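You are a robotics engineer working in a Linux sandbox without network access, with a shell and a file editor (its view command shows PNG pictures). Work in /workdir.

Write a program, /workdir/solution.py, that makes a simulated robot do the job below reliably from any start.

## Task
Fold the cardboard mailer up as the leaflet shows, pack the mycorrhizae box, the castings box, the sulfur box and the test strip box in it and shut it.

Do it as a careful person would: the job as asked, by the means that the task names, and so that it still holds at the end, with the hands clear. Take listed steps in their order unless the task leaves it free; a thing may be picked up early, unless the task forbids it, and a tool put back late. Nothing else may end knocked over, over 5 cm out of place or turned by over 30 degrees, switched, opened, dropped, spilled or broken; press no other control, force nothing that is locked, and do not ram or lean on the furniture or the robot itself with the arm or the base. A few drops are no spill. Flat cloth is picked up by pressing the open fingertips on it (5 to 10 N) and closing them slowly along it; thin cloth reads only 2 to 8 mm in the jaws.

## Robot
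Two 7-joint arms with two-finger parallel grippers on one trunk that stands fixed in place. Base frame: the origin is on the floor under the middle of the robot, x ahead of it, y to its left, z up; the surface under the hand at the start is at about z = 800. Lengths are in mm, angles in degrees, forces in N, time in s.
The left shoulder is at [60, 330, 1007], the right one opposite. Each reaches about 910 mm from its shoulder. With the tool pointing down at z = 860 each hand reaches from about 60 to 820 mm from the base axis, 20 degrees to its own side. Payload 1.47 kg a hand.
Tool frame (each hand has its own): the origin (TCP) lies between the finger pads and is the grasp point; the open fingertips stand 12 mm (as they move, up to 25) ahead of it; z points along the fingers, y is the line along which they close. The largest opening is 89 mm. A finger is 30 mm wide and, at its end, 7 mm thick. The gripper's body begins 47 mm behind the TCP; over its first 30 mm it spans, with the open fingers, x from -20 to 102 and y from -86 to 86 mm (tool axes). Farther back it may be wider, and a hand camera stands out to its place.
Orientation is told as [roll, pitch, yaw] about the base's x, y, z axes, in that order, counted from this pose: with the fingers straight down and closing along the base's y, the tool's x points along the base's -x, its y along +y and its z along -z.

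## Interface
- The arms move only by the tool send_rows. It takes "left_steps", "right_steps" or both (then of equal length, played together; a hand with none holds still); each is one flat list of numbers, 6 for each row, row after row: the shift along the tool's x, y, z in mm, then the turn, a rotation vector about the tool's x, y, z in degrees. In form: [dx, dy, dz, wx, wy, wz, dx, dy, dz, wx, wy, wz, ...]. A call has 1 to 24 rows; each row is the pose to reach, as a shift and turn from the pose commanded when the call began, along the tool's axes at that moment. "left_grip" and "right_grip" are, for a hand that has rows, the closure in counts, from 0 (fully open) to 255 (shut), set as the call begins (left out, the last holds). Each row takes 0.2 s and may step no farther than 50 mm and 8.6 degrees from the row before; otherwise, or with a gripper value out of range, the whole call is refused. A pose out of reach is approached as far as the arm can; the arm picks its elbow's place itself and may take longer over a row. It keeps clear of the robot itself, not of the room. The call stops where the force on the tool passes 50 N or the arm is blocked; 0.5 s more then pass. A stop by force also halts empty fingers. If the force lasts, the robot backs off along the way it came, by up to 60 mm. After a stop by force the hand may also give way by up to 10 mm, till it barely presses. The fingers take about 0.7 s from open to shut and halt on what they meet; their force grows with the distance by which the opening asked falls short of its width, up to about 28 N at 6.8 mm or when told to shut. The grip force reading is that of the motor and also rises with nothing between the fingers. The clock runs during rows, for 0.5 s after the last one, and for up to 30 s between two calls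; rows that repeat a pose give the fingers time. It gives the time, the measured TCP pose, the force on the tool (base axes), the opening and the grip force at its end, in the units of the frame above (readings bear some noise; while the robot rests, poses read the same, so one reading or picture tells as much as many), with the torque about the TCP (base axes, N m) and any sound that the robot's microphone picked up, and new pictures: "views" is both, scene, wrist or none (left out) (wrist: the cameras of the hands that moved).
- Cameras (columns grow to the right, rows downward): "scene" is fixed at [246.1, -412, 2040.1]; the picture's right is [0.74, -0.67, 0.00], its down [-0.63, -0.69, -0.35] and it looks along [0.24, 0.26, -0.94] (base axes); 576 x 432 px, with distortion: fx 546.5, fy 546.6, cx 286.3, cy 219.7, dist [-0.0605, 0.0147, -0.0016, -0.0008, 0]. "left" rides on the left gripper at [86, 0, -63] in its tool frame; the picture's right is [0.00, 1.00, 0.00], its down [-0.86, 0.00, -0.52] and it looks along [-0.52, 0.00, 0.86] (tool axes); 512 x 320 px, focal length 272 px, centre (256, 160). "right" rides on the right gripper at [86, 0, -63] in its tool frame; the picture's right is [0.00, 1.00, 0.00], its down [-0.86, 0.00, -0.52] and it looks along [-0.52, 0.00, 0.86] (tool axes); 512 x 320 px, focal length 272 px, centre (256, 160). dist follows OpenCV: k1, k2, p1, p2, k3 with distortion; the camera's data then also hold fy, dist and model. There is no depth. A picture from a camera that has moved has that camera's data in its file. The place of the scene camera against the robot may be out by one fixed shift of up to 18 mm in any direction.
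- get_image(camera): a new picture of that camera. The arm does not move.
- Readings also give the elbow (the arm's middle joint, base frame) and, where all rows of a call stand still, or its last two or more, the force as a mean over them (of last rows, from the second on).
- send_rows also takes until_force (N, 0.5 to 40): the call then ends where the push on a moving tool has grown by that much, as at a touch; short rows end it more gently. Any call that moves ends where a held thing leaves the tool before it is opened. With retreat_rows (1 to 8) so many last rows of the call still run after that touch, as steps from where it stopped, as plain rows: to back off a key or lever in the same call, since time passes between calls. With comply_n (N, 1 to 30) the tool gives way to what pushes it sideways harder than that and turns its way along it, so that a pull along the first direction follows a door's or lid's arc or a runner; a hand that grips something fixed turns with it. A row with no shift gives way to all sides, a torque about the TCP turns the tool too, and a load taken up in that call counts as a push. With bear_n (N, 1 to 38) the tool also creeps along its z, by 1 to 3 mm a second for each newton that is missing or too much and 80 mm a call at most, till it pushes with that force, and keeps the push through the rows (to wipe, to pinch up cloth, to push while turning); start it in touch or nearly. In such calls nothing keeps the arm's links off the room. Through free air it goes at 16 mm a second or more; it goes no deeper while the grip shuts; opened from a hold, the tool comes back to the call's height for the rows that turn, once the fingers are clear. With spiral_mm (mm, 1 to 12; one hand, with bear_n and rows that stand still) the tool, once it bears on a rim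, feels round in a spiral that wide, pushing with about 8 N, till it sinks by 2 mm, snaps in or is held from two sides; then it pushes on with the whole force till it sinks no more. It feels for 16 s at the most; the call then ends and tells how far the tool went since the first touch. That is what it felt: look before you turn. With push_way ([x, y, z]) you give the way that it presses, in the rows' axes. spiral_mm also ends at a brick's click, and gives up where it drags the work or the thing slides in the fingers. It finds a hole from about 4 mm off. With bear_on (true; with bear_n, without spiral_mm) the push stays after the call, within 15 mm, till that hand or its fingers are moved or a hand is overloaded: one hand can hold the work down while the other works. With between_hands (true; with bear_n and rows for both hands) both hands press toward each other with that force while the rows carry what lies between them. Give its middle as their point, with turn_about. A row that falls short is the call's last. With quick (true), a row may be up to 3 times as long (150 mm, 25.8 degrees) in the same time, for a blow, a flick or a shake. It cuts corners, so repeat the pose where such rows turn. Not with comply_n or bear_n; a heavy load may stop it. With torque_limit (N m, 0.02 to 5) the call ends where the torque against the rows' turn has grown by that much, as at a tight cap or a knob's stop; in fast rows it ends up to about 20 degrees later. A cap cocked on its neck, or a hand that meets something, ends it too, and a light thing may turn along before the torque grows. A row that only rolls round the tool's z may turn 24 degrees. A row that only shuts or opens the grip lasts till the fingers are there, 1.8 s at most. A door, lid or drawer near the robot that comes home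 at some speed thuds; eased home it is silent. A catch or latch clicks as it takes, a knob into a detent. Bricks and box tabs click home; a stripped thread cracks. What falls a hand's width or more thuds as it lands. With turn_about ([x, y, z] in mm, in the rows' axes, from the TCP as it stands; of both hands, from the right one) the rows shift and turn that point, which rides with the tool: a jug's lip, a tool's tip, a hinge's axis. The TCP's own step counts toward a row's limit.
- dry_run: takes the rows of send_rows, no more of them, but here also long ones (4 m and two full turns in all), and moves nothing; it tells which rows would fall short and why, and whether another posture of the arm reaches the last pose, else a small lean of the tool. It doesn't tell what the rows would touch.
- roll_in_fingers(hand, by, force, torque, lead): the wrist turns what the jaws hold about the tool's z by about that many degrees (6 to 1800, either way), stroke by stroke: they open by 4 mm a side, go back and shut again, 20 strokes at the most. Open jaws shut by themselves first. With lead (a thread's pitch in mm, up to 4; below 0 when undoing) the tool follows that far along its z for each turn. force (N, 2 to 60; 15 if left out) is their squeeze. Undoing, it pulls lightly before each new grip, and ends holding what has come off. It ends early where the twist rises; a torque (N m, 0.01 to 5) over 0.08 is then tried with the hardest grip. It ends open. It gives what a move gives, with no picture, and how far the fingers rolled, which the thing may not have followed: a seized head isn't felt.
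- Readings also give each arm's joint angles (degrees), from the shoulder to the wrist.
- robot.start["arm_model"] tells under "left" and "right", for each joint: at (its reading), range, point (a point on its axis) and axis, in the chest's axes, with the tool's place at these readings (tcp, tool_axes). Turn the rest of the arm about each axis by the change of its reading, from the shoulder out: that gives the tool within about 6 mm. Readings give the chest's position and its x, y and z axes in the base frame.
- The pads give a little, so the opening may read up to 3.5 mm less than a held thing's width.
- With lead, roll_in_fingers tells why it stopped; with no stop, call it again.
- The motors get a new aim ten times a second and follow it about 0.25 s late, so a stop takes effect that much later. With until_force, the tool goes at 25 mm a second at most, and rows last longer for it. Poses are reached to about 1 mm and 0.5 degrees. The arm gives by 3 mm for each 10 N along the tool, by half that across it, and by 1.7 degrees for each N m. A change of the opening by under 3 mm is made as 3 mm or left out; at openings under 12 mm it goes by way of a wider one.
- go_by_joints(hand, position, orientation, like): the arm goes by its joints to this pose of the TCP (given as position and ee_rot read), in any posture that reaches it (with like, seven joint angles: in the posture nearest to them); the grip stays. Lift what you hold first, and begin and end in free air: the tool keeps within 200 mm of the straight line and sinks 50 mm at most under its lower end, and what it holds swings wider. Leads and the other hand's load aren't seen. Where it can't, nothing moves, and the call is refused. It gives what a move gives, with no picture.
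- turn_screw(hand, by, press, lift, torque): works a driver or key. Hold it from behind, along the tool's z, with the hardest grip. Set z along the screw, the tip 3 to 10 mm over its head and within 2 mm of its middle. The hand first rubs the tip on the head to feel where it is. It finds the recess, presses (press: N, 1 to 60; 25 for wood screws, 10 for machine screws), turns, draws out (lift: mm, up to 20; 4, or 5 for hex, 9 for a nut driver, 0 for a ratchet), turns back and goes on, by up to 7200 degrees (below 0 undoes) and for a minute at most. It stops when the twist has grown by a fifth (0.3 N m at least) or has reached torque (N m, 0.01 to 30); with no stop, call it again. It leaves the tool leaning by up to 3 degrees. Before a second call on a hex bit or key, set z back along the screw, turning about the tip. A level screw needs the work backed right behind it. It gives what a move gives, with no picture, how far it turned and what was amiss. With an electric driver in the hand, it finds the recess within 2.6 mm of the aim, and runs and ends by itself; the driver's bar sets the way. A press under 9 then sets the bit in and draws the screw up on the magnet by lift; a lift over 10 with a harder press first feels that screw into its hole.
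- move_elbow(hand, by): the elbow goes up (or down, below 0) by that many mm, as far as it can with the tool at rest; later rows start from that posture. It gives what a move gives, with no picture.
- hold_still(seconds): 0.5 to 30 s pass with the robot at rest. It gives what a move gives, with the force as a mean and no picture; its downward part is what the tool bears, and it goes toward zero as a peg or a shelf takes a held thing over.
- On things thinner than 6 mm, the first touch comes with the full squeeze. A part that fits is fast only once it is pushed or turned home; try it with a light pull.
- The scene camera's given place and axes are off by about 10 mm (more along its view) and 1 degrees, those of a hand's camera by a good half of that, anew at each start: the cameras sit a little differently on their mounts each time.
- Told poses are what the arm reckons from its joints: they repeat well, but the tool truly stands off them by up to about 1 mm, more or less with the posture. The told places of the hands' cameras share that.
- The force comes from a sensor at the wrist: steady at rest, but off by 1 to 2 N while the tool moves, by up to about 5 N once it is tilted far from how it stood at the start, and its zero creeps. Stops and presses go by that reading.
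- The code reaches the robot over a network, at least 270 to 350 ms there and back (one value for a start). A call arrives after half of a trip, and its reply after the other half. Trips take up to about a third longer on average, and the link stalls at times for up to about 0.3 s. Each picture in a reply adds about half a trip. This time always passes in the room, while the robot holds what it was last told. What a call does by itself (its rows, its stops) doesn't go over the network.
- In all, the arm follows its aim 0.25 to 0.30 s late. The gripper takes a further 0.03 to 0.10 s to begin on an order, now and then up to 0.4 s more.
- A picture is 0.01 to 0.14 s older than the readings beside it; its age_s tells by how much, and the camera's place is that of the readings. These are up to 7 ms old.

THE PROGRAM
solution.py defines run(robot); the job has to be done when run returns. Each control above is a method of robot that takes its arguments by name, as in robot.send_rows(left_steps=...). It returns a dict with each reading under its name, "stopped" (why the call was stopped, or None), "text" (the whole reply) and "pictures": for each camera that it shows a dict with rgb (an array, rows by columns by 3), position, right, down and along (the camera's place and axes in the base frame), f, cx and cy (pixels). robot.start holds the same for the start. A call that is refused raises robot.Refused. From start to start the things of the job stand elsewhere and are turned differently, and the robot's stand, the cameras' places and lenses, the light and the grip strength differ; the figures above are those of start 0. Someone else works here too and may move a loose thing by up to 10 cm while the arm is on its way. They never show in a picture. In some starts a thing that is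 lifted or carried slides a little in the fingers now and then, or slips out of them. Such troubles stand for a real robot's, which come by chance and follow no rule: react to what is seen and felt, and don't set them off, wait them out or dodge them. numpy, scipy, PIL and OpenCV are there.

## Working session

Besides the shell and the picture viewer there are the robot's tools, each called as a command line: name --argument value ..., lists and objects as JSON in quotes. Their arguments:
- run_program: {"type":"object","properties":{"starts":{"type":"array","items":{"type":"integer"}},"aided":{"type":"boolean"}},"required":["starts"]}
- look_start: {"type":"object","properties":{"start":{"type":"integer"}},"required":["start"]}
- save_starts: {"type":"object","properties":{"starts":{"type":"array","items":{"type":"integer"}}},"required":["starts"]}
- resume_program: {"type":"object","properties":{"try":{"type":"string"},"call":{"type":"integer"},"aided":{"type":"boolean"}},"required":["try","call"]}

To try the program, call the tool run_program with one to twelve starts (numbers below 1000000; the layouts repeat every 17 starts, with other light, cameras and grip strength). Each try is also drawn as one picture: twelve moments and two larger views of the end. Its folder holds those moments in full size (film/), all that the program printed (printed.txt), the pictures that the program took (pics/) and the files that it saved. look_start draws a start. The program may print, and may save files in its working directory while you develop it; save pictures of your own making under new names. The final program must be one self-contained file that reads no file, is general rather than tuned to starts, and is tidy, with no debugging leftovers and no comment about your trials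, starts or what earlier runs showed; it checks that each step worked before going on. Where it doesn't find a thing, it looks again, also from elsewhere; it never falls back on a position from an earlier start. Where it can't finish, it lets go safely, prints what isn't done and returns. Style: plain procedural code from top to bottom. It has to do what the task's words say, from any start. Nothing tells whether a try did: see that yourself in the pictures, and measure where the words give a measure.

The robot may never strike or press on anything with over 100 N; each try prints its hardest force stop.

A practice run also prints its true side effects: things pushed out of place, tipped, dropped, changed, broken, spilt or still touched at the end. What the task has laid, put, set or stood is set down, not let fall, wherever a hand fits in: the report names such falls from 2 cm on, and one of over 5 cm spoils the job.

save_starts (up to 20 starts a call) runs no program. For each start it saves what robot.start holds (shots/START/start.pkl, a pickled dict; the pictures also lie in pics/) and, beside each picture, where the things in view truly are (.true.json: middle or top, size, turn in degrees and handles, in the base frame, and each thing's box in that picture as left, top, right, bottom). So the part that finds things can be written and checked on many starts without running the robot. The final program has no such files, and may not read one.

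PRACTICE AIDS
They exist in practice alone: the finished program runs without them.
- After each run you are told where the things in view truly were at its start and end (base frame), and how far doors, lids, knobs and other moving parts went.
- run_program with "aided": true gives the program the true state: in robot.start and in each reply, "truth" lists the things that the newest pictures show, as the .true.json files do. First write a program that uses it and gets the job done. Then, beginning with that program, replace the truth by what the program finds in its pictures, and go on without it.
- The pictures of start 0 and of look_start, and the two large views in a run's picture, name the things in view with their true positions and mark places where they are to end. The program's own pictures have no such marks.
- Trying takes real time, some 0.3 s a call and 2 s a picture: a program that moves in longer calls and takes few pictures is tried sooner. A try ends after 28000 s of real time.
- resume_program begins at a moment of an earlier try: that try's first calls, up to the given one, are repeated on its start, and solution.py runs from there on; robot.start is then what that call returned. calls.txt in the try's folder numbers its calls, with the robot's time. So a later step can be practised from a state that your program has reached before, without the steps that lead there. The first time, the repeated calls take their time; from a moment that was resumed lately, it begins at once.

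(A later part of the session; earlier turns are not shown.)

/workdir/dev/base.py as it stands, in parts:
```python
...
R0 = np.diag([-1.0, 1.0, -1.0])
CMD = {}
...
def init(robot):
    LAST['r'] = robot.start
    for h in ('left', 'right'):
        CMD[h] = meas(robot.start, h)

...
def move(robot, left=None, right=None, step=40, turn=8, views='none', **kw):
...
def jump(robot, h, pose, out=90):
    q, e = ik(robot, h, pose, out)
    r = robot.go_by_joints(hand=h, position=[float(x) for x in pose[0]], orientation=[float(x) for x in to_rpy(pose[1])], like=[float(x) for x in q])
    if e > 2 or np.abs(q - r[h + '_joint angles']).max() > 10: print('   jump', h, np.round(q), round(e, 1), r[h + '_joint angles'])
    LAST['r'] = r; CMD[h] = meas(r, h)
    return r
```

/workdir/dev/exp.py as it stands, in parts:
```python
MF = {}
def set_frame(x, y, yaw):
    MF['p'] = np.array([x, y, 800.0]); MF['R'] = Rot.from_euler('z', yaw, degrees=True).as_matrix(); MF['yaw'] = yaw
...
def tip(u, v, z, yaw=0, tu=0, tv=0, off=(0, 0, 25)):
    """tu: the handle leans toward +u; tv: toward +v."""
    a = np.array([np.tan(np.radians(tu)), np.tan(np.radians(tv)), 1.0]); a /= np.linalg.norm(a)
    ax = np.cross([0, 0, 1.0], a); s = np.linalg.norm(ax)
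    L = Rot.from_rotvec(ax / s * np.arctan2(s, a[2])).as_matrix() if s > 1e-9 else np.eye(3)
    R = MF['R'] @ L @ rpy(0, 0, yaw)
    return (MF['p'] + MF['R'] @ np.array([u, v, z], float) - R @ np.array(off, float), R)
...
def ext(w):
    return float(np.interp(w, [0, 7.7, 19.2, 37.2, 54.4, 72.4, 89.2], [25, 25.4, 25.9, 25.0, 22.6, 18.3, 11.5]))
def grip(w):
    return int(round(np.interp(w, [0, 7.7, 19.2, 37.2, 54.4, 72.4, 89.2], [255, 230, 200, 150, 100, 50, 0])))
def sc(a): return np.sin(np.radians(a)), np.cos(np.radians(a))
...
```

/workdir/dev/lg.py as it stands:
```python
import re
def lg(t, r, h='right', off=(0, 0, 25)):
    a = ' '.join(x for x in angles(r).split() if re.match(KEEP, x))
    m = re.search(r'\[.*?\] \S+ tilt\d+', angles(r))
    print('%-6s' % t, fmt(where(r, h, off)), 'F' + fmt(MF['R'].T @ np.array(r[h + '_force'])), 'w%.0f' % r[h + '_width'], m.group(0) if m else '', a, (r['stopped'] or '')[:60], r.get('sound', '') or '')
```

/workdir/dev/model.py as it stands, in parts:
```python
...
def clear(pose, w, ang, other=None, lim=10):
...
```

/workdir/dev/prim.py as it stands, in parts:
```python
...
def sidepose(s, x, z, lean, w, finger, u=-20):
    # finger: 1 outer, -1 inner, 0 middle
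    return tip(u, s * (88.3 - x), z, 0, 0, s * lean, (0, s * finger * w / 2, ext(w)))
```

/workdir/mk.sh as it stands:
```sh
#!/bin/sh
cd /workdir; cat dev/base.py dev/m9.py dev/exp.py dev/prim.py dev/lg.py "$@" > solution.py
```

resume_program --try "047_start9" --call 121 --aided true

```text
start 9: the program ran to its end; ended at 353 s after 12 calls; force stops 0; side effects: kit box left front ear is still touched; kit box left back ear is still touched; picture: runs/048_start9/film.png
truly, at the start (base frame, mm): cardboard mailer middle [599.0, 67.0, 801.0], turned -100.0 degrees; mycorrhizae box middle [522.0, 305.0, 810.0], turned -31.0 degrees; cardboard mailer inside top [603.0, 66.0, 803.0], turned -100.0 degrees; castings box middle [617.0, 309.0, 810.0], turned -9.0 degrees; sulfur box middle [499.0, -262.0, 810.0], turned 16.0 degrees; test strip box middle [615.0, -255.0, 810.0], turned 11.0 degrees; cardboard mailer right front ear middle [505.0, -26.0, 801.0], turned to -0.0 degrees (shut 90.0, open 0.0); cardboard mailer right inner wall middle [569.0, -105.0, 801.0], turned to -0.0 degrees (shut 90.0, open 0.0); cardboard mailer right wall top middle [574.0, -76.0, 801.0], turned to -0.0 degrees (shut 90.0, open 0.0); cardboard mailer right outer wall middle [579.0, -47.0, 801.0], turned to -0.0 degrees (shut 90.0, open 0.0); cardboard mailer front wall middle [522.0, 80.0, 801.0], turned to 0.0 degrees (shut 90.0, open 0.0); cardboard mailer right back ear middle [656.0, -52.0, 801.0], turned to 0.0 degrees (shut 90.0, open 0.0); cardboard mailer back wall middle [676.0, 53.0, 801.0], turned to -0.0 degrees (shut 90.0, open 0.0); cardboard mailer left front ear middle [542.0, 185.0, 801.0], turned to -0.0 degrees (shut 90.0, open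 0.0); cardboard mailer right lid wing middle [735.0, -55.0, 801.0], turned to 0.0 degrees (shut 90.0, open 0.0); cardboard mailer lid middle [751.0, 40.0, 801.0], turned to -0.0 degrees (shut 90.0, open 0.0)
truly, at the end (base frame, mm): cardboard mailer middle [517.0, 29.0, 802.0], turned -87.0 degrees; mycorrhizae box middle [522.0, 305.0, 810.0], turned -31.0 degrees; cardboard mailer inside top [521.0, 29.0, 803.0], turned -87.0 degrees; castings box middle [617.0, 309.0, 810.0], turned -9.0 degrees; sulfur box middle [499.0, -262.0, 810.0], turned 16.0 degrees; test strip box middle [615.0, -255.0, 810.0], turned 11.0 degrees; cardboard mailer left front ear middle [484.0, 112.0, 826.0], turned to 90.3 degrees (shut 90.0, open 0.0); cardboard mailer left back ear middle [544.0, 115.0, 828.0], turned to 90.4 degrees (shut 90.0, open 0.0); cardboard mailer left outer wall middle [511.0, 144.0, 802.0], turned to 0.9 degrees (shut 90.0, open 0.0); cardboard mailer left wall top middle [510.0, 173.0, 802.0], turned to 0.0 degrees (shut 90.0, open 0.0); cardboard mailer right lid wing middle [580.0, -64.0, 905.0], turned to 0.1 degrees (shut 90.0, open 0.0); cardboard mailer right inner wall middle [521.0, -65.0, 858.0], turned to 53.2 degrees (shut 90.0, open 0.0); cardboard mailer left lid wing middle [567.0, 127.0, 905.0], turned to 10.2 degrees (shut 90.0, open 0.0); cardboard mailer left inner wall middle [508.0, 202.0, 803.0], turned to 0.0 degrees (shut 90.0, open 0.0); cardboard mailer front wall middle [466.0, 26.0, 828.0], turned to 91.5 degrees (shut 90.0, open 0.0); cardboard mailer back wall middle [570.0, 31.0, 828.0], turned to 85.7 degrees (shut 90.0, open 0.0)
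truly, parts that move: cardboard mailer right front ear turns from 90 (shut) to 0 (open) degrees: -0 at the start, -0 to 115.9 on the way, 89.5 at the end; cardboard mailer right inner wall turns from 90 (shut) to 0 (open) degrees: -0 at the start, -0 to 97.3 on the way, 53.2 at the end; cardboard mailer right wall top turns from 90 (shut) to 0 (open) degrees: -0 at the start, -0 to 96.3 on the way, 60.3 at the end; cardboard mailer right outer wall turns from 90 (shut) to 0 (open) degrees: -0 at the start, -0 to 91.5 on the way, 89.6 at the end; cardboard mailer front wall turns from 90 (shut) to 0 (open) degrees: 0 at the start, 0 to 91.7 on the way, 91.5 at the end; cardboard mailer right back ear turns from 90 (shut) to 0 (open) degrees: 0 at the start, 0 to 103 on the way, 90.1 at the end; cardboard mailer back wall turns from 90 (shut) to 0 (open) degrees: -0 at the start, -0 to 85.7 on the way, 85.7 at the end; cardboard mailer left front ear turns from 90 (shut) to 0 (open) degrees: -0 at the start, -0 to 90.6 on the way, 90.3 at the end
near   (-12.2,-140.4,34.3) F(-1.3,-1.4,2.3) w30 [517, 29, 801] 3 tilt0 rfe=88.2 riw=36.3 row=50.8 rwt=75.7  
sweep  (-12.4,-112.9,41.6) F(0.1,-0.9,1.1) w30 [517, 29, 801] 3 tilt0 rfe=88.7 riw=33.6 row=74.7 rwt=75.4  
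sweep  (-12.7,-89.2,48.5) F(-0.0,-0.8,-0.6) w30 [517, 29, 802] 3 tilt0 rfe=89.5 riw=33.8 row=89.5 rwt=56.4  
roll   (-12.6,-90.2,47.1) F(-0.5,-1.3,0.5) w30 [517, 29, 801] 3 tilt0 rfe=89.4 riw=35.9 row=89.1 rwt=62.8  
roll   (-12.3,-89.8,46.4) F(-0.2,-0.6,1.8) w30 [517, 29, 801] 3 tilt0 F=91.7 rfe=89.9 riw=50 row=90.4 rwt=66  
roll   (-11.7,-90.0,37.7) F(1.1,-0.9,4.0) w30 [517, 29, 801] 3 tilt0 F=91.7 rfe=89.7 riw=61.6 row=90.3 rwt=68.6  
close  (-11.7,-78.8,35.9) F(0.9,-1.2,3.9) w22 [517, 29, 801] 3 tilt0 F=91.6 rfe=89.5 riw=76.9 row=90 rwt=70.2  
close  (-11.9,-82.5,32.2) F(0.6,-2.4,4.4) w15 [517, 29, 801] 3 tilt0 rfe=89.5 riw=92 row=90 rwt=74.3  
close  (-11.7,-83.2,31.7) F(-0.1,-0.3,7.2) w14 [517, 29, 801] 3 tilt0 rfe=89.5 riw=93.1 row=89.9 rwt=76  
close  (-11.9,-83.6,31.6) F(-1.4,-1.1,8.0) w13 [517, 29, 801] 3 tilt0 rfe=89.5 riw=97.3 row=89.8 rwt=73.8  
open   (-12.4,-83.5,31.8) F(-0.8,1.3,0.0) w30 [517, 29, 801] 3 tilt0 rfe=89.5 riw=79.5 row=89.6 rwt=73  
up     (-12.7,-86.2,120.6) F(0.5,-0.0,0.0) w30 [517, 29, 802] 3 tilt0 F=91.5 riw=53.2 rwt=60.3
```

```bash
cd /workdir; cat > dev/t1.py <<'EOF'
KEEP = 'B=|F=|row|rwt|riw|rfe|rbe'
def press(robot, s):
    W = 'right' if s < 0 else 'left'; U = -10
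    P = lambda x, z, l: sidepose(s, x, z, l, 0, 0, U)
    r = move(robot, **{W: [P(-100, 110, 40)] + [P(-58 * sc(a)[1] - 6 * sc(a)[0], 1.5 + 58 * sc(a)[0] - 1 * sc(a)[1], 40) for a in range(40, 95, 5)], W + '_grip': 255}, step=15); lg('sweep2', r, W)
    for x, z, l in ((8, 55, 40), (11, 52, 40), (8, 48, 20), (4, 46, 0), (4, 43, 0), (4, 40, 0), (2, 39, -10)):
        r = move(robot, **{W: P(x, z, l)}, step=3, turn=5); lg('press', r, W)
    r = robot.hold_still(seconds=5); lg('wait', r, W)
    r = move(robot, **{W: [P(2, 58, 0), P(-20, 75, 10), P(-40, 110, 20)]}, step=5, views='both'); lg('up', r, W)
def close(robot, s):
    W = 'right' if s < 0 else 'left'; U = -12
    w = 30; oa = (0, s * w / 2, ext(w))
    P = lambda x, z, l, w=30: sidepose(s, x, z, l, w, 1, U)
    def A(a, r=47): 
        sn, c = sc(a); return P(-r * c - 1.5 * sn, 1.5 + r * sn - 1.5 * c, 30)
    r = move(robot, **{W: [P(-85, 90, 30), P(-52, 34, 30)], W + '_grip': grip(w)}, step=15); lg('near', r, W, oa)
    r = move(robot, **{W: [A(a) for a in range(40, 91, 10)]}, step=5); lg('sweep', r, W, oa)
    for x, z, l in ((-1.5, 45, 0), (-1.5, 36, 0)):
        r = move(robot, **{W: P(x, z, l)}, step=3, turn=5); lg('roll', r, W, oa)
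    for w, z in ((22, 33), (16, 30), (12, 27), (0, 27)):
        r = move(robot, **{W: [P(-1.5, z, 0, max(w, 9.7))] * 3, W + '_grip': grip(w)}); lg('close', r, W)
    r = move(robot, **{W: [CMD[W]] * 3, W + '_grip': grip(30)}); lg('open', r, W)
    r = move(robot, **{W: sidepose(s, 3, 120, 0, 30, 0, U)}, views='both'); lg('up', r, W)
def run(robot):
    init(robot); set_frame(517, 29.5, 2.7); s = -1; W = 'right'
    N = lambda u, v: tip(u, s * v, 112, 0, 0, s * 35)
    r = move(robot, right=[N(20, 200), N(115, 170), N(115, 90)], right_grip=255)
    r = move(robot, right=N(64, 90), step=5); lg('nudge', r)
    r = move(robot, right=[N(100, 90), N(100, 170), N(20, 200)], step=15, views='both'); lg('rel', r)
    press(robot, s); close(robot, s)
EOF
./mk.sh dev/t1.py
```

```text
(no output)
```

resume_program --try "042_start9" --call 100 --aided true

```text
start 9: the program ran to its end; ended at 345 s after 23 calls; force stops 0; side effects: kit box is still touched; picture: runs/049_start9/film.png
truly, at the start (base frame, mm): cardboard mailer middle [599.0, 67.0, 801.0], turned -100.0 degrees; mycorrhizae box middle [522.0, 305.0, 810.0], turned -31.0 degrees; cardboard mailer inside top [603.0, 66.0, 803.0], turned -100.0 degrees; castings box middle [617.0, 309.0, 810.0], turned -9.0 degrees; sulfur box middle [499.0, -262.0, 810.0], turned 16.0 degrees; test strip box middle [615.0, -255.0, 810.0], turned 11.0 degrees; cardboard mailer right front ear middle [505.0, -26.0, 801.0], turned to -0.0 degrees (shut 90.0, open 0.0); cardboard mailer right inner wall middle [569.0, -105.0, 801.0], turned to -0.0 degrees (shut 90.0, open 0.0); cardboard mailer right wall top middle [574.0, -76.0, 801.0], turned to -0.0 degrees (shut 90.0, open 0.0); cardboard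 mailer right outer wall middle [579.0, -47.0, 801.0], turned to -0.0 degrees (shut 90.0, open 0.0); cardboard mailer front wall middle [522.0, 80.0, 801.0], turned to 0.0 degrees (shut 90.0, open 0.0); cardboard mailer right back ear middle [656.0, -52.0, 801.0], turned to 0.0 degrees (shut 90.0, open 0.0); cardboard mailer back wall middle [676.0, 53.0, 801.0], turned to -0.0 degrees (shut 90.0, open 0.0); cardboard mailer left front ear middle [542.0, 185.0, 801.0], turned to -0.0 degrees (shut 90.0, open 0.0); cardboard mailer right lid wing middle [735.0, -55.0, 801.0], turned to 0.0 degrees (shut 90.0, open 0.0); cardboard mailer lid middle [751.0, 40.0, 801.0], turned to -0.0 degrees (shut 90.0, open 0.0)
truly, at the end (base frame, mm): cardboard mailer middle [518.0, 29.0, 801.0], turned -87.0 degrees; mycorrhizae box middle [522.0, 305.0, 810.0], turned -31.0 degrees; cardboard mailer inside top [522.0, 29.0, 803.0], turned -87.0 degrees; castings box middle [617.0, 309.0, 810.0], turned -9.0 degrees; sulfur box middle [499.0, -262.0, 810.0], turned 16.0 degrees; test strip box middle [615.0, -255.0, 810.0], turned 11.0 degrees; cardboard mailer left front ear middle [471.0, 114.0, 834.0], turned to 83.0 degrees (shut 90.0, open 0.0); cardboard mailer left back ear middle [556.0, 118.0, 834.0], turned to 83.7 degrees (shut 90.0, open 0.0); cardboard mailer left outer wall middle [511.0, 143.0, 802.0], turned to 0.0 degrees (shut 90.0, open 0.0); cardboard mailer front wall middle [455.0, 25.0, 825.0], turned to 64.7 degrees (shut 90.0, open 0.0); cardboard mailer right inner wall middle [523.0, -62.0, 869.0], turned to 76.5 degrees (shut 90.0, open 0.0); cardboard mailer back wall middle [581.0, 32.0, 825.0], turned to 62.9 degrees (shut 90.0, open 0.0); cardboard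 mailer right wall top middle [524.0, -83.0, 853.0], turned to 7.6 degrees (shut 90.0, open 0.0); cardboard mailer right front ear middle [481.0, -60.0, 834.0], turned to 87.1 degrees (shut 90.0, open 0.0); cardboard mailer right outer wall middle [523.0, -71.0, 826.0], turned to 65.0 degrees (shut 90.0, open 0.0); cardboard mailer right lid wing middle [621.0, -62.0, 894.0], turned to 1.4 degrees (shut 90.0, open 0.0)
truly, parts that move: cardboard mailer right front ear turns from 90 (shut) to 0 (open) degrees: -0 at the start, -0 to 148.7 on the way, 87.1 at the end; cardboard mailer right inner wall turns from 90 (shut) to 0 (open) degrees: -0 at the start, -0 to 130.3 on the way, 76.5 at the end; cardboard mailer right wall top turns from 90 (shut) to 0 (open) degrees: -0 at the start, -0 to 18.3 on the way, 7.6 at the end; cardboard mailer right outer wall turns from 90 (shut) to 0 (open) degrees: -0 at the start, -0 to 111.4 on the way, 65 at the end; cardboard mailer front wall turns from 90 (shut) to 0 (open) degrees: 0 at the start, 0 to 80.6 on the way, 64.7 at the end; cardboard mailer right back ear turns from 90 (shut) to 0 (open) degrees: 0 at the start, 0 to 147.7 on the way, 88.6 at the end; cardboard mailer back wall turns from 90 (shut) to 0 (open) degrees: -0 at the start, -0 to 90.2 on the way, 62.9 at the end; cardboard mailer left front ear turns from 90 (shut) to 0 (open) degrees: -0 at the start, -0 to 86.1 on the way, 83 at the end
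rfe=89 riw=34.7 row=88.1 rwt=1.5  
press  (-8.1,-83.0,57.4) F(-1.6,-6.8,4.7) w0 [517, 29, 801] 3 tilt0 B=77.4 F=79.4 rbe=137.1 rfe=146.3 riw=34.7 row=97.7 rwt=10  
press  (-7.5,-79.9,55.9) F(-1.0,-5.2,5.6) w0 [517, 29, 801] 3 tilt0 B=72.6 F=73.3 rbe=146.5 rfe=147.8 riw=34.7 row=102.3 rwt=8.8  
press  (-7.6,-82.0,49.5) F(-0.3,-3.8,3.4) w0 [517, 29, 801] 3 tilt0 B=68.4 F=68.7 rbe=146.6 rfe=147 riw=34.7 row=104.4 rwt=3  
press  (-7.4,-82.3,51.8) F(0.0,-1.2,10.0) w0 [517, 29, 801] 3 tilt0 B=65.3 F=65.7 rbe=145.8 rfe=146.1 riw=38 row=106.9 rwt=9.1  
press  (-7.3,-81.0,51.5) F(-1.6,-0.5,13.5) w0 [517, 29, 801] 3 tilt0 B=63.9 F=64.3 rbe=146.3 rfe=146.9 riw=38 row=108.1 rwt=9.4  
press  (-6.9,-79.3,50.7) F(-1.6,1.2,15.7) w0 [517, 29, 801] 3 tilt0 B=62.2 F=62.8 rbe=147.7 rfe=148.5 riw=40.5 row=109.4 rwt=12  
press  (-7.0,-78.7,51.7) F(-2.7,3.2,18.8) w0 [517, 29, 801] 3 tilt0 B=60.1 F=60.8 rbe=147.7 rfe=148.7 riw=43.6 row=110.7 rwt=17.5  
wait   (-6.9,-78.2,51.4) F(-1.6,4.5,17.7) w0 [518, 29, 801] 3 tilt0 B=57.8 F=58.5 rbe=146 rfe=146.9 riw=43.6 row=111.4 rwt=17.5  
up     (-9.1,-128.0,110.1) F(0.2,-0.2,-0.2) w0 [518, 29, 801] 3 tilt0 B=62.2 F=64.3 rbe=87.3 rfe=88.5 riw=34.8 row=64.6 rwt=6.7  
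near   (-11.3,-140.3,33.3) F(0.1,-0.4,-0.1) w30 [518, 29, 801] 3 tilt0 B=62.2 F=64.3 rbe=87.3 rfe=88.5 riw=34.8 row=72.5 rwt=6.6  
sweep  (-10.7,-90.3,49.2) F(0.0,-2.1,1.0) w30 [518, 29, 801] 3 tilt0 B=62.8 F=64.8 rbe=115.8 rfe=118.7 riw=41.1 row=100.6 rwt=11.5  
roll   (-10.4,-88.0,48.5) F(-1.0,-0.6,6.5) w32 [518, 29, 801] 3 tilt0 B=62.6 F=64.5 rbe=102.6 rfe=103.5 riw=72.8 row=96 rwt=18.3  
roll   (-10.1,-87.5,43.8) F(-2.1,-0.0,13.0) w33 [518, 29, 801] 3 tilt0 B=62.8 F=64.6 rbe=104.6 rfe=105.6 riw=100.7 row=96.8 rwt=15.7  
close  (-10.3,-78.3,44.0) F(-4.7,-4.3,20.3) w30 [518, 29, 801] 3 tilt0 B=62.9 F=64.6 rbe=93.6 rfe=93.9 riw=128.4 row=92 rwt=1.6  
close  (-10.2,-79.4,44.0) F(-6.7,-3.5,25.3) w30 [518, 29, 801] 3 tilt0 B=62.9 F=64.6 rbe=90.9 rfe=91 riw=129.8 row=90.8 rwt=1.6  
close  (-10.0,-79.3,43.0) F(-5.7,-1.3,26.8) w30 [518, 29, 801] 3 tilt0 B=62.9 F=64.6 rbe=90 rfe=90 riw=130.3 row=90.4 rwt=1.7  
close  (-10.0,-79.3,43.0) F(-6.2,-0.5,27.2) w30 [518, 29, 801] 3 tilt0 B=62.9 F=64.6 rbe=90 rfe=90 riw=130.3 row=90.4 rwt=1.7  
open   (-10.0,-79.5,43.1) F(0.5,-0.3,1.1) w28 [518, 29, 801] 3 tilt0 B=62.9 F=64.6 rbe=88.6 rfe=88.7 riw=118.2 row=88.4 rwt=12.8  
up     (-11.0,-85.4,120.1) F(0.3,-0.4,-0.7) w28 [518, 29, 801] 3 tilt0 B=62.9 F=64.7 rfe=87.1 riw=76.6 row=65 rwt=7.6
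```

```bash
cd /workdir; python3 - <<'EOF'
s=open('dev/t1.py').read()
a=s.index('def run')
open('dev/e3.py','w').write(s[:a])
open('dev/t1.py','w').write('''
def run(robot):
    init(robot); set_frame(516, 27.3, 2.7); s = -1
    r = move(robot, left=(CMD['left'][0] + [0, 0, 7], CMD['left'][1]), step=3); lg('unload', r, 'left')
    press(robot, s); close(robot, s)
''')
EOF
./mk.sh dev/e3.py dev/t1.py
```

```text
(no output)
```

resume_program --try "043_start9" --call 110 --aided true

```text
start 9: the program ran to its end; ended at 350 s after 21 calls; force stops 0; side effects: kit box left front ear is still touched; kit box left back ear is still touched; picture: runs/050_start9/film.png
truly, at the start (base frame, mm): cardboard mailer middle [599.0, 67.0, 801.0], turned -100.0 degrees; mycorrhizae box middle [522.0, 305.0, 810.0], turned -31.0 degrees; cardboard mailer inside top [603.0, 66.0, 803.0], turned -100.0 degrees; castings box middle [617.0, 309.0, 810.0], turned -9.0 degrees; sulfur box middle [499.0, -262.0, 810.0], turned 16.0 degrees; test strip box middle [615.0, -255.0, 810.0], turned 11.0 degrees; cardboard mailer right front ear middle [505.0, -26.0, 801.0], turned to -0.0 degrees (shut 90.0, open 0.0); cardboard mailer right inner wall middle [569.0, -105.0, 801.0], turned to -0.0 degrees (shut 90.0, open 0.0); cardboard mailer right wall top middle [574.0, -76.0, 801.0], turned to -0.0 degrees (shut 90.0, open 0.0); cardboard mailer right outer wall middle [579.0, -47.0, 801.0], turned to -0.0 degrees (shut 90.0, open 0.0); cardboard mailer front wall middle [522.0, 80.0, 801.0], turned to 0.0 degrees (shut 90.0, open 0.0); cardboard mailer right back ear middle [656.0, -52.0, 801.0], turned to 0.0 degrees (shut 90.0, open 0.0);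 cardboard mailer back wall middle [676.0, 53.0, 801.0], turned to -0.0 degrees (shut 90.0, open 0.0); cardboard mailer left front ear middle [542.0, 185.0, 801.0], turned to -0.0 degrees (shut 90.0, open 0.0); cardboard mailer right lid wing middle [735.0, -55.0, 801.0], turned to 0.0 degrees (shut 90.0, open 0.0); cardboard mailer lid middle [751.0, 40.0, 801.0], turned to -0.0 degrees (shut 90.0, open 0.0)
truly, at the end (base frame, mm): cardboard mailer middle [515.0, 29.0, 802.0], turned -87.0 degrees; mycorrhizae box middle [522.0, 305.0, 810.0], turned -31.0 degrees; cardboard mailer inside top [519.0, 29.0, 803.0], turned -87.0 degrees; castings box middle [617.0, 309.0, 810.0], turned -9.0 degrees; sulfur box middle [499.0, -262.0, 810.0], turned 16.0 degrees; test strip box middle [615.0, -255.0, 810.0], turned 11.0 degrees; cardboard mailer left front ear middle [481.0, 112.0, 827.0], turned to 89.6 degrees (shut 90.0, open 0.0); cardboard mailer left back ear middle [543.0, 115.0, 829.0], turned to 89.7 degrees (shut 90.0, open 0.0); cardboard mailer left outer wall middle [509.0, 143.0, 802.0], turned to 0.3 degrees (shut 90.0, open 0.0); cardboard mailer left wall top middle [508.0, 173.0, 802.0], turned to 0.0 degrees (shut 90.0, open 0.0); cardboard mailer right inner wall middle [519.0, -70.0, 865.0], turned to 47.4 degrees (shut 90.0, open 0.0); cardboard mailer right lid wing middle [582.0, -64.0, 905.0], turned to 0.1 degrees (shut 90.0, open 0.0); cardboard mailer left lid wing middle [569.0, 127.0, 905.0], turned to 10.2 degrees (shut 90.0, open 0.0); cardboard mailer left inner wall middle [506.0, 202.0, 802.0], turned to 0.0 degrees (shut 90.0, open 0.0); cardboard mailer front wall middle [463.0, 26.0, 828.0], turned to 89.2 degrees (shut 90.0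, open 0.0); cardboard mailer back wall middle [569.0, 31.0, 828.0], turned to 83.2 degrees (shut 90.0, open 0.0)
truly, parts that move: cardboard mailer right front ear turns from 90 (shut) to 0 (open) degrees: -0 at the start, -0 to 113.9 on the way, 89.2 at the end; cardboard mailer right inner wall turns from 90 (shut) to 0 (open) degrees: -0 at the start, -0 to 86.6 on the way, 47.4 at the end; cardboard mailer right wall top turns from 90 (shut) to 0 (open) degrees: -0 at the start, -0 to 84 on the way, 74.1 at the end; cardboard mailer right outer wall turns from 90 (shut) to 0 (open) degrees: -0 at the start, -0 to 91.4 on the way, 87.1 at the end; cardboard mailer front wall turns from 90 (shut) to 0 (open) degrees: 0 at the start, 0 to 89.4 on the way, 89.2 at the end; cardboard mailer right back ear turns from 90 (shut) to 0 (open) degrees: 0 at the start, 0 to 100.1 on the way, 88.9 at the end; cardboard mailer back wall turns from 90 (shut) to 0 (open) degrees: -0 at the start, -0 to 83.3 on the way, 83.2 at the end; cardboard mailer left front ear turns from 90 (shut) to 0 (open) degrees: -0 at the start, -0 to 93.7 on the way, 89.6 at the end
unload (3.3,87.8,13.0) F(-0.2,-0.4,1.1) w3 [515, 29, 802] 2 tilt0 B=83.3 F=89.4 riw=34.7  
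sweep2 (-9.1,-93.9,60.5) F(0.4,-1.1,-0.1) w0 [515, 29, 802] 2 tilt0 rbe=88.5 rfe=89 riw=34.7 row=85.2 rwt=1.4  
press  (-7.9,-84.2,57.0) F(-1.3,-8.0,3.7) w0 [515, 34, 802] 2 tilt0 rbe=93.8 rfe=97.7 riw=34.7 row=90.8 rwt=7.8  
press  (-7.6,-81.9,56.3) F(-2.9,-10.8,8.0) w0 [515, 35, 801] 2 tilt0 rbe=99.3 rfe=111.9 riw=34.7 row=91.3 rwt=11.6  
press  (-6.6,-84.2,52.2) F(-1.1,-10.6,8.6) w0 [515, 36, 801] 2 tilt0 rbe=100.1 rfe=113.9 riw=42.4 row=91.4 rwt=10.5  
press  (-6.3,-85.1,54.0) F(-1.4,-7.3,14.4) w0 [515, 36, 801] 2 tilt0 rbe=99.8 rfe=113.5 riw=54.5 row=91.3 rwt=24.5  
press  (-6.2,-84.9,53.7) F(-1.3,-7.2,18.2) w0 [515, 36, 801] 2 tilt0 rbe=99.8 rfe=113.5 riw=54.5 row=91.3 rwt=26.5  
press  (-5.8,-84.4,53.5) F(-3.5,-8.7,23.7) w0 [515, 36, 801] 2 tilt0 rbe=99.5 rfe=113.5 riw=54.5 row=91.3 rwt=29.9  
press  (-6.0,-84.7,54.2) F(-3.7,-6.1,25.5) w0 [515, 36, 801] 2 tilt0 rbe=98.7 rfe=111.6 riw=54.9 row=91.2 rwt=40.5  
wait   (-5.9,-84.7,54.2) F(-3.7,-5.3,24.6) w0 [515, 36, 801] 2 tilt0 rbe=98.5 rfe=110.9 riw=54.2 row=91.2 rwt=42.3  
up     (-9.1,-128.2,110.6) F(0.2,-0.2,-0.2) w0 [514, 29, 802] 2 tilt0 B=83.3 F=89.2 riw=34.9 rwt=22.1  
near   (-10.0,-141.2,37.9) F(-1.2,-4.0,7.6) w30 [514, 29, 802] 3 tilt0 rbe=83.4 rfe=88.2 riw=47.7 row=55.7 rwt=41.2  
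sweep  (-11.6,-90.5,49.5) F(0.1,-1.8,0.9) w30 [514, 29, 802] 2 tilt0 rbe=90.1 rfe=90 riw=41.7 row=90.5 rwt=32.2  
roll   (-11.0,-89.2,47.8) F(0.2,-0.0,3.3) w31 [514, 29, 802] 2 tilt0 rbe=89.9 rfe=89.9 riw=62.2 row=90.4 rwt=55.5  
roll   (-10.7,-89.4,37.3) F(0.3,0.2,1.7) w29 [514, 29, 802] 2 tilt0 rbe=89.3 rfe=89.4 riw=58.1 row=89.1 rwt=74.9  
close  (-10.8,-78.4,35.1) F(0.7,0.2,1.6) w22 [514, 29, 802] 2 tilt0 rbe=89.2 rfe=89.3 riw=70.1 row=88.6 rwt=78.7  
close  (-11.0,-81.4,34.2) F(0.6,-0.4,4.5) w15 [514, 29, 801] 2 tilt0 rbe=89.3 rfe=89.4 riw=81.3 row=89.2 rwt=84  
close  (-10.9,-81.5,34.0) F(-2.3,-0.7,11.4) w15 [514, 29, 801] 2 tilt0 rbe=89.3 rfe=89.4 riw=81.7 row=89.1 rwt=83.8  
close  (-10.9,-81.9,34.0) F(-2.9,-0.3,11.2) w14 [514, 29, 801] 2 tilt0 rbe=89.2 rfe=89.4 riw=86.6 row=88.8 rwt=81  
open   (-11.0,-82.1,34.5) F(-0.1,1.0,1.0) w30 [514, 28, 802] 3 tilt0 rbe=88.9 rfe=89.2 riw=72.1 row=87.1 rwt=74.1  
up     (-11.9,-85.5,121.1) F(0.1,-0.3,-0.5) w30 [515, 29, 802] 3 tilt0 B=83.2 F=89.2 riw=47.4
```

```bash
cd /workdir; tail -12 runs/050_start9/calls.txt; cat > dev/t1.py <<'EOF'
KEEP = 'B=|F=|row|rwt|riw|rfe|rbe'
def run(robot):
    init(robot); set_frame(514.3, 29, 2.4); s = -1; W = 'right'; U = -12
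    P = lambda x, z, l, w=30: sidepose(s, x, z, l, w, 1, U)
    lg('start', robot.start, W)
    for w, z in ((30, 22), (30, 10), (22, 10), (16, 10), (12, 10), (0, 10)):
        r = move(robot, **{W: [P(-1.5, z, 0, max(w, 9.7))] * 3, W + '_grip': grip(w)}); lg('close', r, W)
    r = move(robot, **{W: [P(-1.5, 2, 0, 9.7)] * 2}); lg('down', r, W)
    r = move(robot, **{W: [P(-1.5, 8, 0, 13)] * 3, W + '_grip': grip(13)}); lg('relax', r, W)
    r = move(robot, **{W: [CMD[W]] * 3, W + '_grip': grip(30)}); lg('open', r, W)
    r = move(robot, **{W: sidepose(s, 3, 120, 0, 30, 0, U)}, views='both'); lg('up', r, W)
EOF
./mk.sh dev/t1.py
```

```text
120 324.4 s hold_still
121 329.5 s send_rows
122 332.2 s send_rows
123 335.8 s send_rows
124 337.9 s send_rows
125 340.0 s send_rows
126 341.5 s send_rows
127 342.9 s send_rows
128 344.4 s send_rows
129 345.8 s send_rows
130 347.9 s send_rows
131 349.4 s send_rows
```

resume_program --try "050_start9" --call 125 --aided true

```text
start 9: the program ran to its end; ended at 355 s after 10 calls; force stops 0; side effects: kit box left front ear is still touched; kit box left back ear is still touched; picture: runs/051_start9/film.png
truly, at the start (base frame, mm): cardboard mailer middle [599.0, 67.0, 801.0], turned -100.0 degrees; mycorrhizae box middle [522.0, 305.0, 810.0], turned -31.0 degrees; cardboard mailer inside top [603.0, 66.0, 803.0], turned -100.0 degrees; castings box middle [617.0, 309.0, 810.0], turned -9.0 degrees; sulfur box middle [499.0, -262.0, 810.0], turned 16.0 degrees; test strip box middle [615.0, -255.0, 810.0], turned 11.0 degrees; cardboard mailer right front ear middle [505.0, -26.0, 801.0], turned to -0.0 degrees (shut 90.0, open 0.0); cardboard mailer right inner wall middle [569.0, -105.0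, 801.0], turned to -0.0 degrees (shut 90.0, open 0.0); cardboard mailer right wall top middle [574.0, -76.0, 801.0], turned to -0.0 degrees (shut 90.0, open 0.0); cardboard mailer right outer wall middle [579.0, -47.0, 801.0], turned to -0.0 degrees (shut 90.0, open 0.0); cardboard mailer front wall middle [522.0, 80.0, 801.0], turned to 0.0 degrees (shut 90.0, open 0.0); cardboard mailer right back ear middle [656.0, -52.0, 801.0], turned to 0.0 degrees (shut 90.0, open 0.0); cardboard mailer back wall middle [676.0, 53.0, 801.0], turned to -0.0 degrees (shut 90.0, open 0.0); cardboard mailer left front ear middle [542.0, 185.0, 801.0], turned to -0.0 degrees (shut 90.0, open 0.0); cardboard mailer right lid wing middle [735.0, -55.0, 801.0], turned to 0.0 degrees (shut 90.0, open 0.0); cardboard mailer lid middle [751.0, 40.0, 801.0], turned to -0.0 degrees (shut 90.0, open 0.0)
truly, at the end (base frame, mm): cardboard mailer middle [514.0, 29.0, 802.0], turned -87.0 degrees; mycorrhizae box middle [522.0, 305.0, 810.0], turned -31.0 degrees; cardboard mailer inside top [518.0, 29.0, 803.0], turned -87.0 degrees; castings box middle [617.0, 309.0, 810.0], turned -9.0 degrees; sulfur box middle [499.0, -262.0, 810.0], turned 16.0 degrees; test strip box middle [615.0, -255.0, 810.0], turned 11.0 degrees; cardboard mailer left front ear middle [481.0, 112.0, 827.0], turned to 89.8 degrees (shut 90.0, open 0.0); cardboard mailer left back ear middle [543.0, 115.0, 829.0], turned to 89.8 degrees (shut 90.0, open 0.0); cardboard mailer left outer wall middle [509.0, 143.0, 802.0], turned to 0.5 degrees (shut 90.0, open 0.0); cardboard mailer left wall top middle [508.0, 173.0, 802.0], turned to 0.0 degrees (shut 90.0, open 0.0); cardboard mailer right lid wing middle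 [581.0, -65.0, 905.0], turned to 0.1 degrees (shut 90.0, open 0.0); cardboard mailer right inner wall middle [519.0, -66.0, 859.0], turned to 61.6 degrees (shut 90.0, open 0.0); cardboard mailer left lid wing middle [569.0, 127.0, 905.0], turned to 10.2 degrees (shut 90.0, open 0.0); cardboard mailer left inner wall middle [507.0, 202.0, 802.0], turned to 0.0 degrees (shut 90.0, open 0.0); cardboard mailer front wall middle [463.0, 26.0, 828.0], turned to 89.2 degrees (shut 90.0, open 0.0); cardboard mailer back wall middle [569.0, 31.0, 828.0], turned to 83.3 degrees (shut 90.0, open 0.0)
truly, parts that move: cardboard mailer right front ear turns from 90 (shut) to 0 (open) degrees: -0 at the start, -0 to 113.9 on the way, 89.3 at the end; cardboard mailer right inner wall turns from 90 (shut) to 0 (open) degrees: -0 at the start, -0 to 110.2 on the way, 61.6 at the end; cardboard mailer right wall top turns from 90 (shut) to 0 (open) degrees: -0 at the start, -0 to 87.9 on the way, 69.4 at the end; cardboard mailer right outer wall turns from 90 (shut) to 0 (open) degrees: -0 at the start, -0 to 91.4 on the way, 88.6 at the end; cardboard mailer front wall turns from 90 (shut) to 0 (open) degrees: 0 at the start, 0 to 89.4 on the way, 89.2 at the end; cardboard mailer right back ear turns from 90 (shut) to 0 (open) degrees: 0 at the start, 0 to 100.1 on the way, 89.2 at the end; cardboard mailer back wall turns from 90 (shut) to 0 (open) degrees: -0 at the start, -0 to 83.3 on the way, 83.3 at the end; cardboard mailer left front ear turns from 90 (shut) to 0 (open) degrees: -0 at the start, -0 to 93.7 on the way, 89.8 at the end
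start  (-8.8,-76.3,37.7) F(0.3,0.2,1.7) w29 [514, 29, 802] 2 tilt0 rbe=89.3 rfe=89.4 riw=58.1 row=89.1 rwt=74.9  
close  (-12.5,-75.2,22.5) F(-0.1,-1.3,1.5) w30 [514, 29, 802] 2 tilt0 F=89.2 rbe=89.5 rfe=89.5 riw=62.7 row=89.8 rwt=84.8  
close  (-12.1,-75.2,10.8) F(0.4,-1.2,2.6) w30 [514, 29, 802] 2 tilt0 F=89.2 rbe=89.8 rfe=89.6 riw=66.8 row=90.1 rwt=87.9  
close  (-12.6,-79.0,10.0) F(0.2,-1.4,0.2) w21 [514, 29, 801] 2 tilt0 F=89.2 rbe=89.3 rfe=89.4 riw=82.6 row=89.2 rwt=83.2  
close  (-12.4,-81.9,10.3) F(-0.1,-1.2,-0.2) w17 [514, 29, 802] 2 tilt0 rbe=89.3 rfe=89.4 riw=96.6 row=89.1 rwt=74.8  
close  (-12.8,-84.2,10.1) F(0.3,-0.2,-0.3) w12 [514, 29, 802] 2 tilt0 rbe=89.4 rfe=89.5 riw=106 row=89.6 rwt=70.7  
close  (-12.5,-85.2,10.1) F(0.3,-0.6,-0.2) w9 [514, 29, 802] 2 tilt0 rbe=89.5 rfe=89.5 riw=110.2 row=90 rwt=69.8  
down   (-12.3,-85.1,9.9) F(-6.2,-5.7,16.6) w9 [514, 29, 802] 2 tilt0 rbe=89.6 rfe=89.6 riw=110.1 row=90.1 rwt=70  
relax  (-12.4,-83.5,7.8) F(0.3,-0.1,-1.5) w14 [514, 28, 802] 2 tilt0 rbe=89.4 rfe=89.4 riw=105.5 row=89.5 rwt=69.2  
open   (-12.4,-83.3,8.0) F(0.4,0.7,0.3) w30 [514, 28, 802] 2 tilt0 rbe=89.2 rfe=89.3 riw=95.1 row=88.6 rwt=69.4  
up     (-12.6,-85.3,119.2) F(-0.2,0.1,-0.4) w30 [514, 29, 802] 3 tilt0 B=83.3 F=89.2 riw=61.6
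```

```bash
cd /workdir; cat >> dev/prim.py <<'EOF'
def slant(s, x, z, lean, w, u=16, a=45):
    # lowest corner of the outer pad; the handle leans toward the robot, camera up
    R = MF['R'] @ Rot.from_euler('zyx', [180, -a, -s * lean], degrees=True).as_matrix() @ R0
    return (MF['p'] + MF['R'] @ np.array([u, s * (88.3 - x), z]) - R @ np.array([-15, -s * w / 2, ext(w)]), R)
EOF
cat > dev/c1.py <<'EOF'
import sys; sys.path.insert(0,'dev')
exec(open('dev/base.py').read()+open('dev/exp.py').read()+open('dev/prim.py').read())
from model import clear
set_frame(0,0,0)
H=(tip(1.5,85,12,0,-10),3)
for x,z,l,w in ((-85,90,30,30),(-1.5,47,30,30),(-1.5,45,0,30),(-1.5,20,0,30),(-1.5,9,0,12)):
    p=slant(-1,x,z,l,w); print(np.round(p[0]-[0,0,800]),np.round(p[1][:,2],2),clear(p,w,dict(F=90,B=90,row=90,rwt=80,riw=70,rfe=90,rbe=90,rlw=15),H,14))
EOF
python3 dev/c1.py; tail -2 runs/051_start9/calls.txt
cat > dev/t1.py <<'EOF'
KEEP = 'B=|F=|row|rwt|riw|rfe|rbe'
def close(robot, s):
    W = 'right' if s < 0 else 'left'
    w = 30; oa = (-15, -s * w / 2, ext(w))
    P = lambda x, z, l, w=30: slant(s, x, z, l, w)
    def A(a, r=47): 
        sn, c = sc(a); return P(-r * c - 1.5 * sn, 1.5 + r * sn - 1.5 * c, 30)
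    r = move(robot, **{W: sidepose(s, -100, 150, 0, 30, 0, -40)})
    jump(robot, W, P(-90, 120, 30))
    r = move(robot, **{W: [P(-85, 90, 30), P(-52, 34, 30)], W + '_grip': grip(w)}, step=15, views='both'); lg('near', r, W, oa)
    r = move(robot, **{W: [A(a) for a in range(40, 91, 10)]}, step=5); lg('sweep', r, W, oa)
    for x, z, l in ((-1.5, 45, 0), (-1.5, 30, 0), (-1.5, 18, 0)):
        r = move(robot, **{W: P(x, z, l)}, step=3, turn=5); lg('roll', r, W, oa)
    for w, z in ((20, 16), (13, 16), (13, 12), (13, 8), (13, 4), (13, 0), (0, 0)):
        r = move(robot, **{W: [P(-1.5, z, 0, max(w, 9.7))] * 3, W + '_grip': grip(w)}, views='both' if z == 4 else 'none'); lg('close', r, W, (-15, 0, 25.5))
    r = move(robot, **{W: [P(-11, 12, 0, 30)] * 3, W + '_grip': grip(30)}); lg('open', r, W)
    r = move(robot, **{W: P(-11, 90, 0, 30)}, views='both'); lg('up', r, W)
def run(robot):
    init(robot); set_frame(514.3, 29, 2.5); close(robot, -1)
EOF
./mk.sh dev/t1.py
```

```text
[   9. -175.  122.] [ 0.71  0.35 -0.61] 
[  9. -91.  79.] [ 0.71  0.35 -0.61] fing+/row=-0 fing+/rwt=5 fing+/rbe=6 fing+/rlw=8 fing+/riw=10 fing-/LID=13 fing-/rlw=13
[  9. -75.  74.] [ 0.71  0.   -0.71] fing+/row=-0 fing+/rwt=1 fing+/rbe=4 cam/TUCK=7 fing+/riw=7 fing+/rlw=8 fing-/riw=12 fing-/LID=13
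[  9. -75.  49.] [ 0.71  0.   -0.71] fing-/riw=-0 fing+/row=-0 fing+/rwt=1 fing+/rbe=3 knuck+/row=4 fing+/rfe=5 knuck+/rwt=5 cam/TUCK=7 fing+/riw=7 body/rwt=8 body/riw=8 body/row=10 knuck+/riw=11 fing-/B=13 body/F=13 fing+/B=14 body/rfe=14
[  9. -84.  38.] [ 0.71  0.   -0.71] fing-/riw=-1 body/row=-1 body/rwt=-1 body/riw=-1 knuck-/riw=-1 fing+/row=-0 fing+/rwt=1 body/rfe=3 fing+/rbe=3 fing+/rfe=3 fing-/rwt=4 knuck+/row=4 body/F=5 knuck+/rwt=5 fing-/rbe=6 fing-/rfe=6 fing-/base=6 fing+/base=6 fing+/riw=7 cam/TUCK=7 knuck-/rwt=8 knuck+/rfe=9 fing+/table=9 fing-/table=9 fing-/row=9 cam/LID=10 knuck+/riw=11 knuck-/rfe=11 fing-/B=13 knuck-/row=13 fing+/B=14
134 353.2 s send_rows
135 354.6 s send_rows
```

resume_program --try "051_start9" --call 135 --aided true

```text
start 9: the program ran to its end; ended at 386 s after 16 calls; force stops 0; side effects: kit box left front ear is still touched; kit box left back ear is still touched; picture: runs/052_start9/film.png
truly, at the start (base frame, mm): cardboard mailer middle [599.0, 67.0, 801.0], turned -100.0 degrees; mycorrhizae box middle [522.0, 305.0, 810.0], turned -31.0 degrees; cardboard mailer inside top [603.0, 66.0, 803.0], turned -100.0 degrees; castings box middle [617.0, 309.0, 810.0], turned -9.0 degrees; sulfur box middle [499.0, -262.0, 810.0], turned 16.0 degrees; test strip box middle [615.0, -255.0, 810.0], turned 11.0 degrees; cardboard mailer right front ear middle [505.0, -26.0, 801.0], turned to -0.0 degrees (shut 90.0, open 0.0); cardboard mailer right inner wall middle [569.0, -105.0, 801.0], turned to -0.0 degrees (shut 90.0, open 0.0); cardboard mailer right wall top middle [574.0, -76.0, 801.0], turned to -0.0 degrees (shut 90.0, open 0.0); cardboard mailer right outer wall middle [579.0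, -47.0, 801.0], turned to -0.0 degrees (shut 90.0, open 0.0); cardboard mailer front wall middle [522.0, 80.0, 801.0], turned to 0.0 degrees (shut 90.0, open 0.0); cardboard mailer right back ear middle [656.0, -52.0, 801.0], turned to 0.0 degrees (shut 90.0, open 0.0); cardboard mailer back wall middle [676.0, 53.0, 801.0], turned to -0.0 degrees (shut 90.0, open 0.0); cardboard mailer left front ear middle [542.0, 185.0, 801.0], turned to -0.0 degrees (shut 90.0, open 0.0); cardboard mailer right lid wing middle [735.0, -55.0, 801.0], turned to 0.0 degrees (shut 90.0, open 0.0); cardboard mailer lid middle [751.0, 40.0, 801.0], turned to -0.0 degrees (shut 90.0, open 0.0)
truly, at the end (base frame, mm): cardboard mailer middle [514.0, 29.0, 802.0], turned -87.0 degrees; mycorrhizae box middle [522.0, 305.0, 810.0], turned -31.0 degrees; cardboard mailer inside top [518.0, 29.0, 803.0], turned -87.0 degrees; castings box middle [617.0, 309.0, 810.0], turned -9.0 degrees; sulfur box middle [499.0, -262.0, 810.0], turned 16.0 degrees; test strip box middle [615.0, -255.0, 810.0], turned 11.0 degrees; cardboard mailer left front ear middle [481.0, 112.0, 827.0], turned to 90.0 degrees (shut 90.0, open 0.0); cardboard mailer left back ear middle [543.0, 115.0, 829.0], turned to 90.0 degrees (shut 90.0, open 0.0); cardboard mailer left outer wall middle [509.0, 144.0, 802.0], turned to 0.5 degrees (shut 90.0, open 0.0); cardboard mailer right lid wing middle [581.0, -64.0, 905.0], turned to 0.1 degrees (shut 90.0, open 0.0); cardboard mailer right wall top middle [518.0, -56.0, 855.0], turned to 85.3 degrees (shut 90.0, open 0.0); cardboard mailer left wall top middle [508.0, 174.0, 802.0], turned to 0.0 degrees (shut 90.0, open 0.0); cardboard mailer right inner wall middle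 [518.0, -52.0, 830.0], turned to 93.9 degrees (shut 90.0, open 0.0); cardboard mailer right outer wall middle [518.0, -60.0, 828.0], turned to 89.4 degrees (shut 90.0, open 0.0); cardboard mailer left lid wing middle [569.0, 127.0, 905.0], turned to 10.2 degrees (shut 90.0, open 0.0); cardboard mailer right back ear middle [550.0, -55.0, 829.0], turned to 89.4 degrees (shut 90.0, open 0.0)
truly, parts that move: cardboard mailer right front ear turns from 90 (shut) to 0 (open) degrees: -0 at the start, -0 to 89.6 on the way, 89.3 at the end; cardboard mailer right inner wall turns from 90 (shut) to 0 (open) degrees: -0 at the start, -0 to 110.2 on the way, 93.9 at the end; cardboard mailer right wall top turns from 90 (shut) to 0 (open) degrees: -0 at the start, -0 to 87.9 on the way, 85.3 at the end; cardboard mailer right outer wall turns from 90 (shut) to 0 (open) degrees: -0 at the start, -0 to 90.1 on the way, 89.4 at the end; cardboard mailer front wall turns from 90 (shut) to 0 (open) degrees: 0 at the start, 0 to 89.2 on the way, 89.2 at the end; cardboard mailer right back ear turns from 90 (shut) to 0 (open) degrees: 0 at the start, 0 to 89.5 on the way, 89.4 at the end; cardboard mailer back wall turns from 90 (shut) to 0 (open) degrees: -0 at the start, -0 to 83.3 on the way, 83.3 at the end; cardboard mailer left front ear turns from 90 (shut) to 0 (open) degrees: -0 at the start, -0 to 90.6 on the way, 90 at the end
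near   (17.2,-142.4,34.9) F(-1.0,-2.6,4.4) w30 [514, 29, 801] 3 tilt0 rbe=82.2 riw=61 row=51.7 rwt=57.4  
sweep  (16.3,-90.7,48.2) F(0.4,-1.0,-0.1) w30 [514, 29, 802] 2 tilt0 rbe=89.1 riw=54.5 row=87.9 rwt=46.8  
roll   (16.4,-90.5,45.1) F(-0.0,-1.1,0.7) w30 [514, 29, 802] 2 tilt0 rbe=89.3 riw=68.5 row=88.9 rwt=53.6  
roll   (16.4,-90.6,30.3) F(0.3,-0.4,1.5) w30 [514, 29, 802] 3 tilt0 rbe=89.3 riw=79.1 row=88.9 rwt=63.4  
roll   (16.0,-91.0,17.4) F(0.2,-0.3,0.6) w30 [514, 29, 802] 3 tilt0 B=83.3 rbe=89.2 riw=84.8 row=88.5 rwt=67.8  
close  (16.1,-80.9,15.6) F(0.3,-0.3,0.2) w18 [514, 29, 802] 3 tilt0 rbe=89.4 riw=96.2 row=89.5 rwt=71.2  
close  (16.7,-83.8,15.8) F(-0.1,-0.3,-0.1) w12 [515, 29, 802] 3 tilt0 rbe=89.4 riw=106.2 row=89.6 rwt=70.2  
close  (17.0,-83.8,13.1) F(1.3,0.1,2.3) w12 [515, 29, 801] 3 tilt0 rbe=89.4 riw=106 row=89.6 rwt=70.6 stopped in row 3 (right hand): the held thing left the tool; 
close  (15.6,-83.2,8.8) F(0.9,-0.2,1.6) w15 [514, 29, 802] 3 tilt0 rbe=89.4 riw=106.3 row=89.6 rwt=70.2  
close  (15.3,-82.8,7.9) F(-0.7,-1.5,8.2) w15 [514, 29, 802] 3 tilt0 rbe=89.4 riw=105.8 row=89.7 rwt=70.6  
close  (15.1,-82.8,7.5) F(-1.0,-1.9,15.4) w15 [514, 29, 802] 3 tilt0 rbe=89.4 riw=105.2 row=89.6 rwt=71  
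close  (15.4,-85.1,7.1) F(-0.1,-1.3,15.3) w10 [514, 29, 802] 3 tilt0 rbe=89.5 riw=109.8 row=89.9 rwt=70.3  
   NOTE heard: click [[173.6, -57.0, -111.1, 122.2, 64.7, -73.9, -58.9]]
open   (26.0,-84.2,22.8) F(0.4,-0.0,-0.4) w30 [515, 29, 802] 3 tilt0 rbe=89.4 riw=93.9 row=89.4 rwt=85.3  
up     (26.2,-84.7,101.0) F(0.4,-0.2,-0.4) w30 [514, 29, 802] 3 tilt0 rbe=89.4 riw=93.9 row=89.4 rwt=85.3
```

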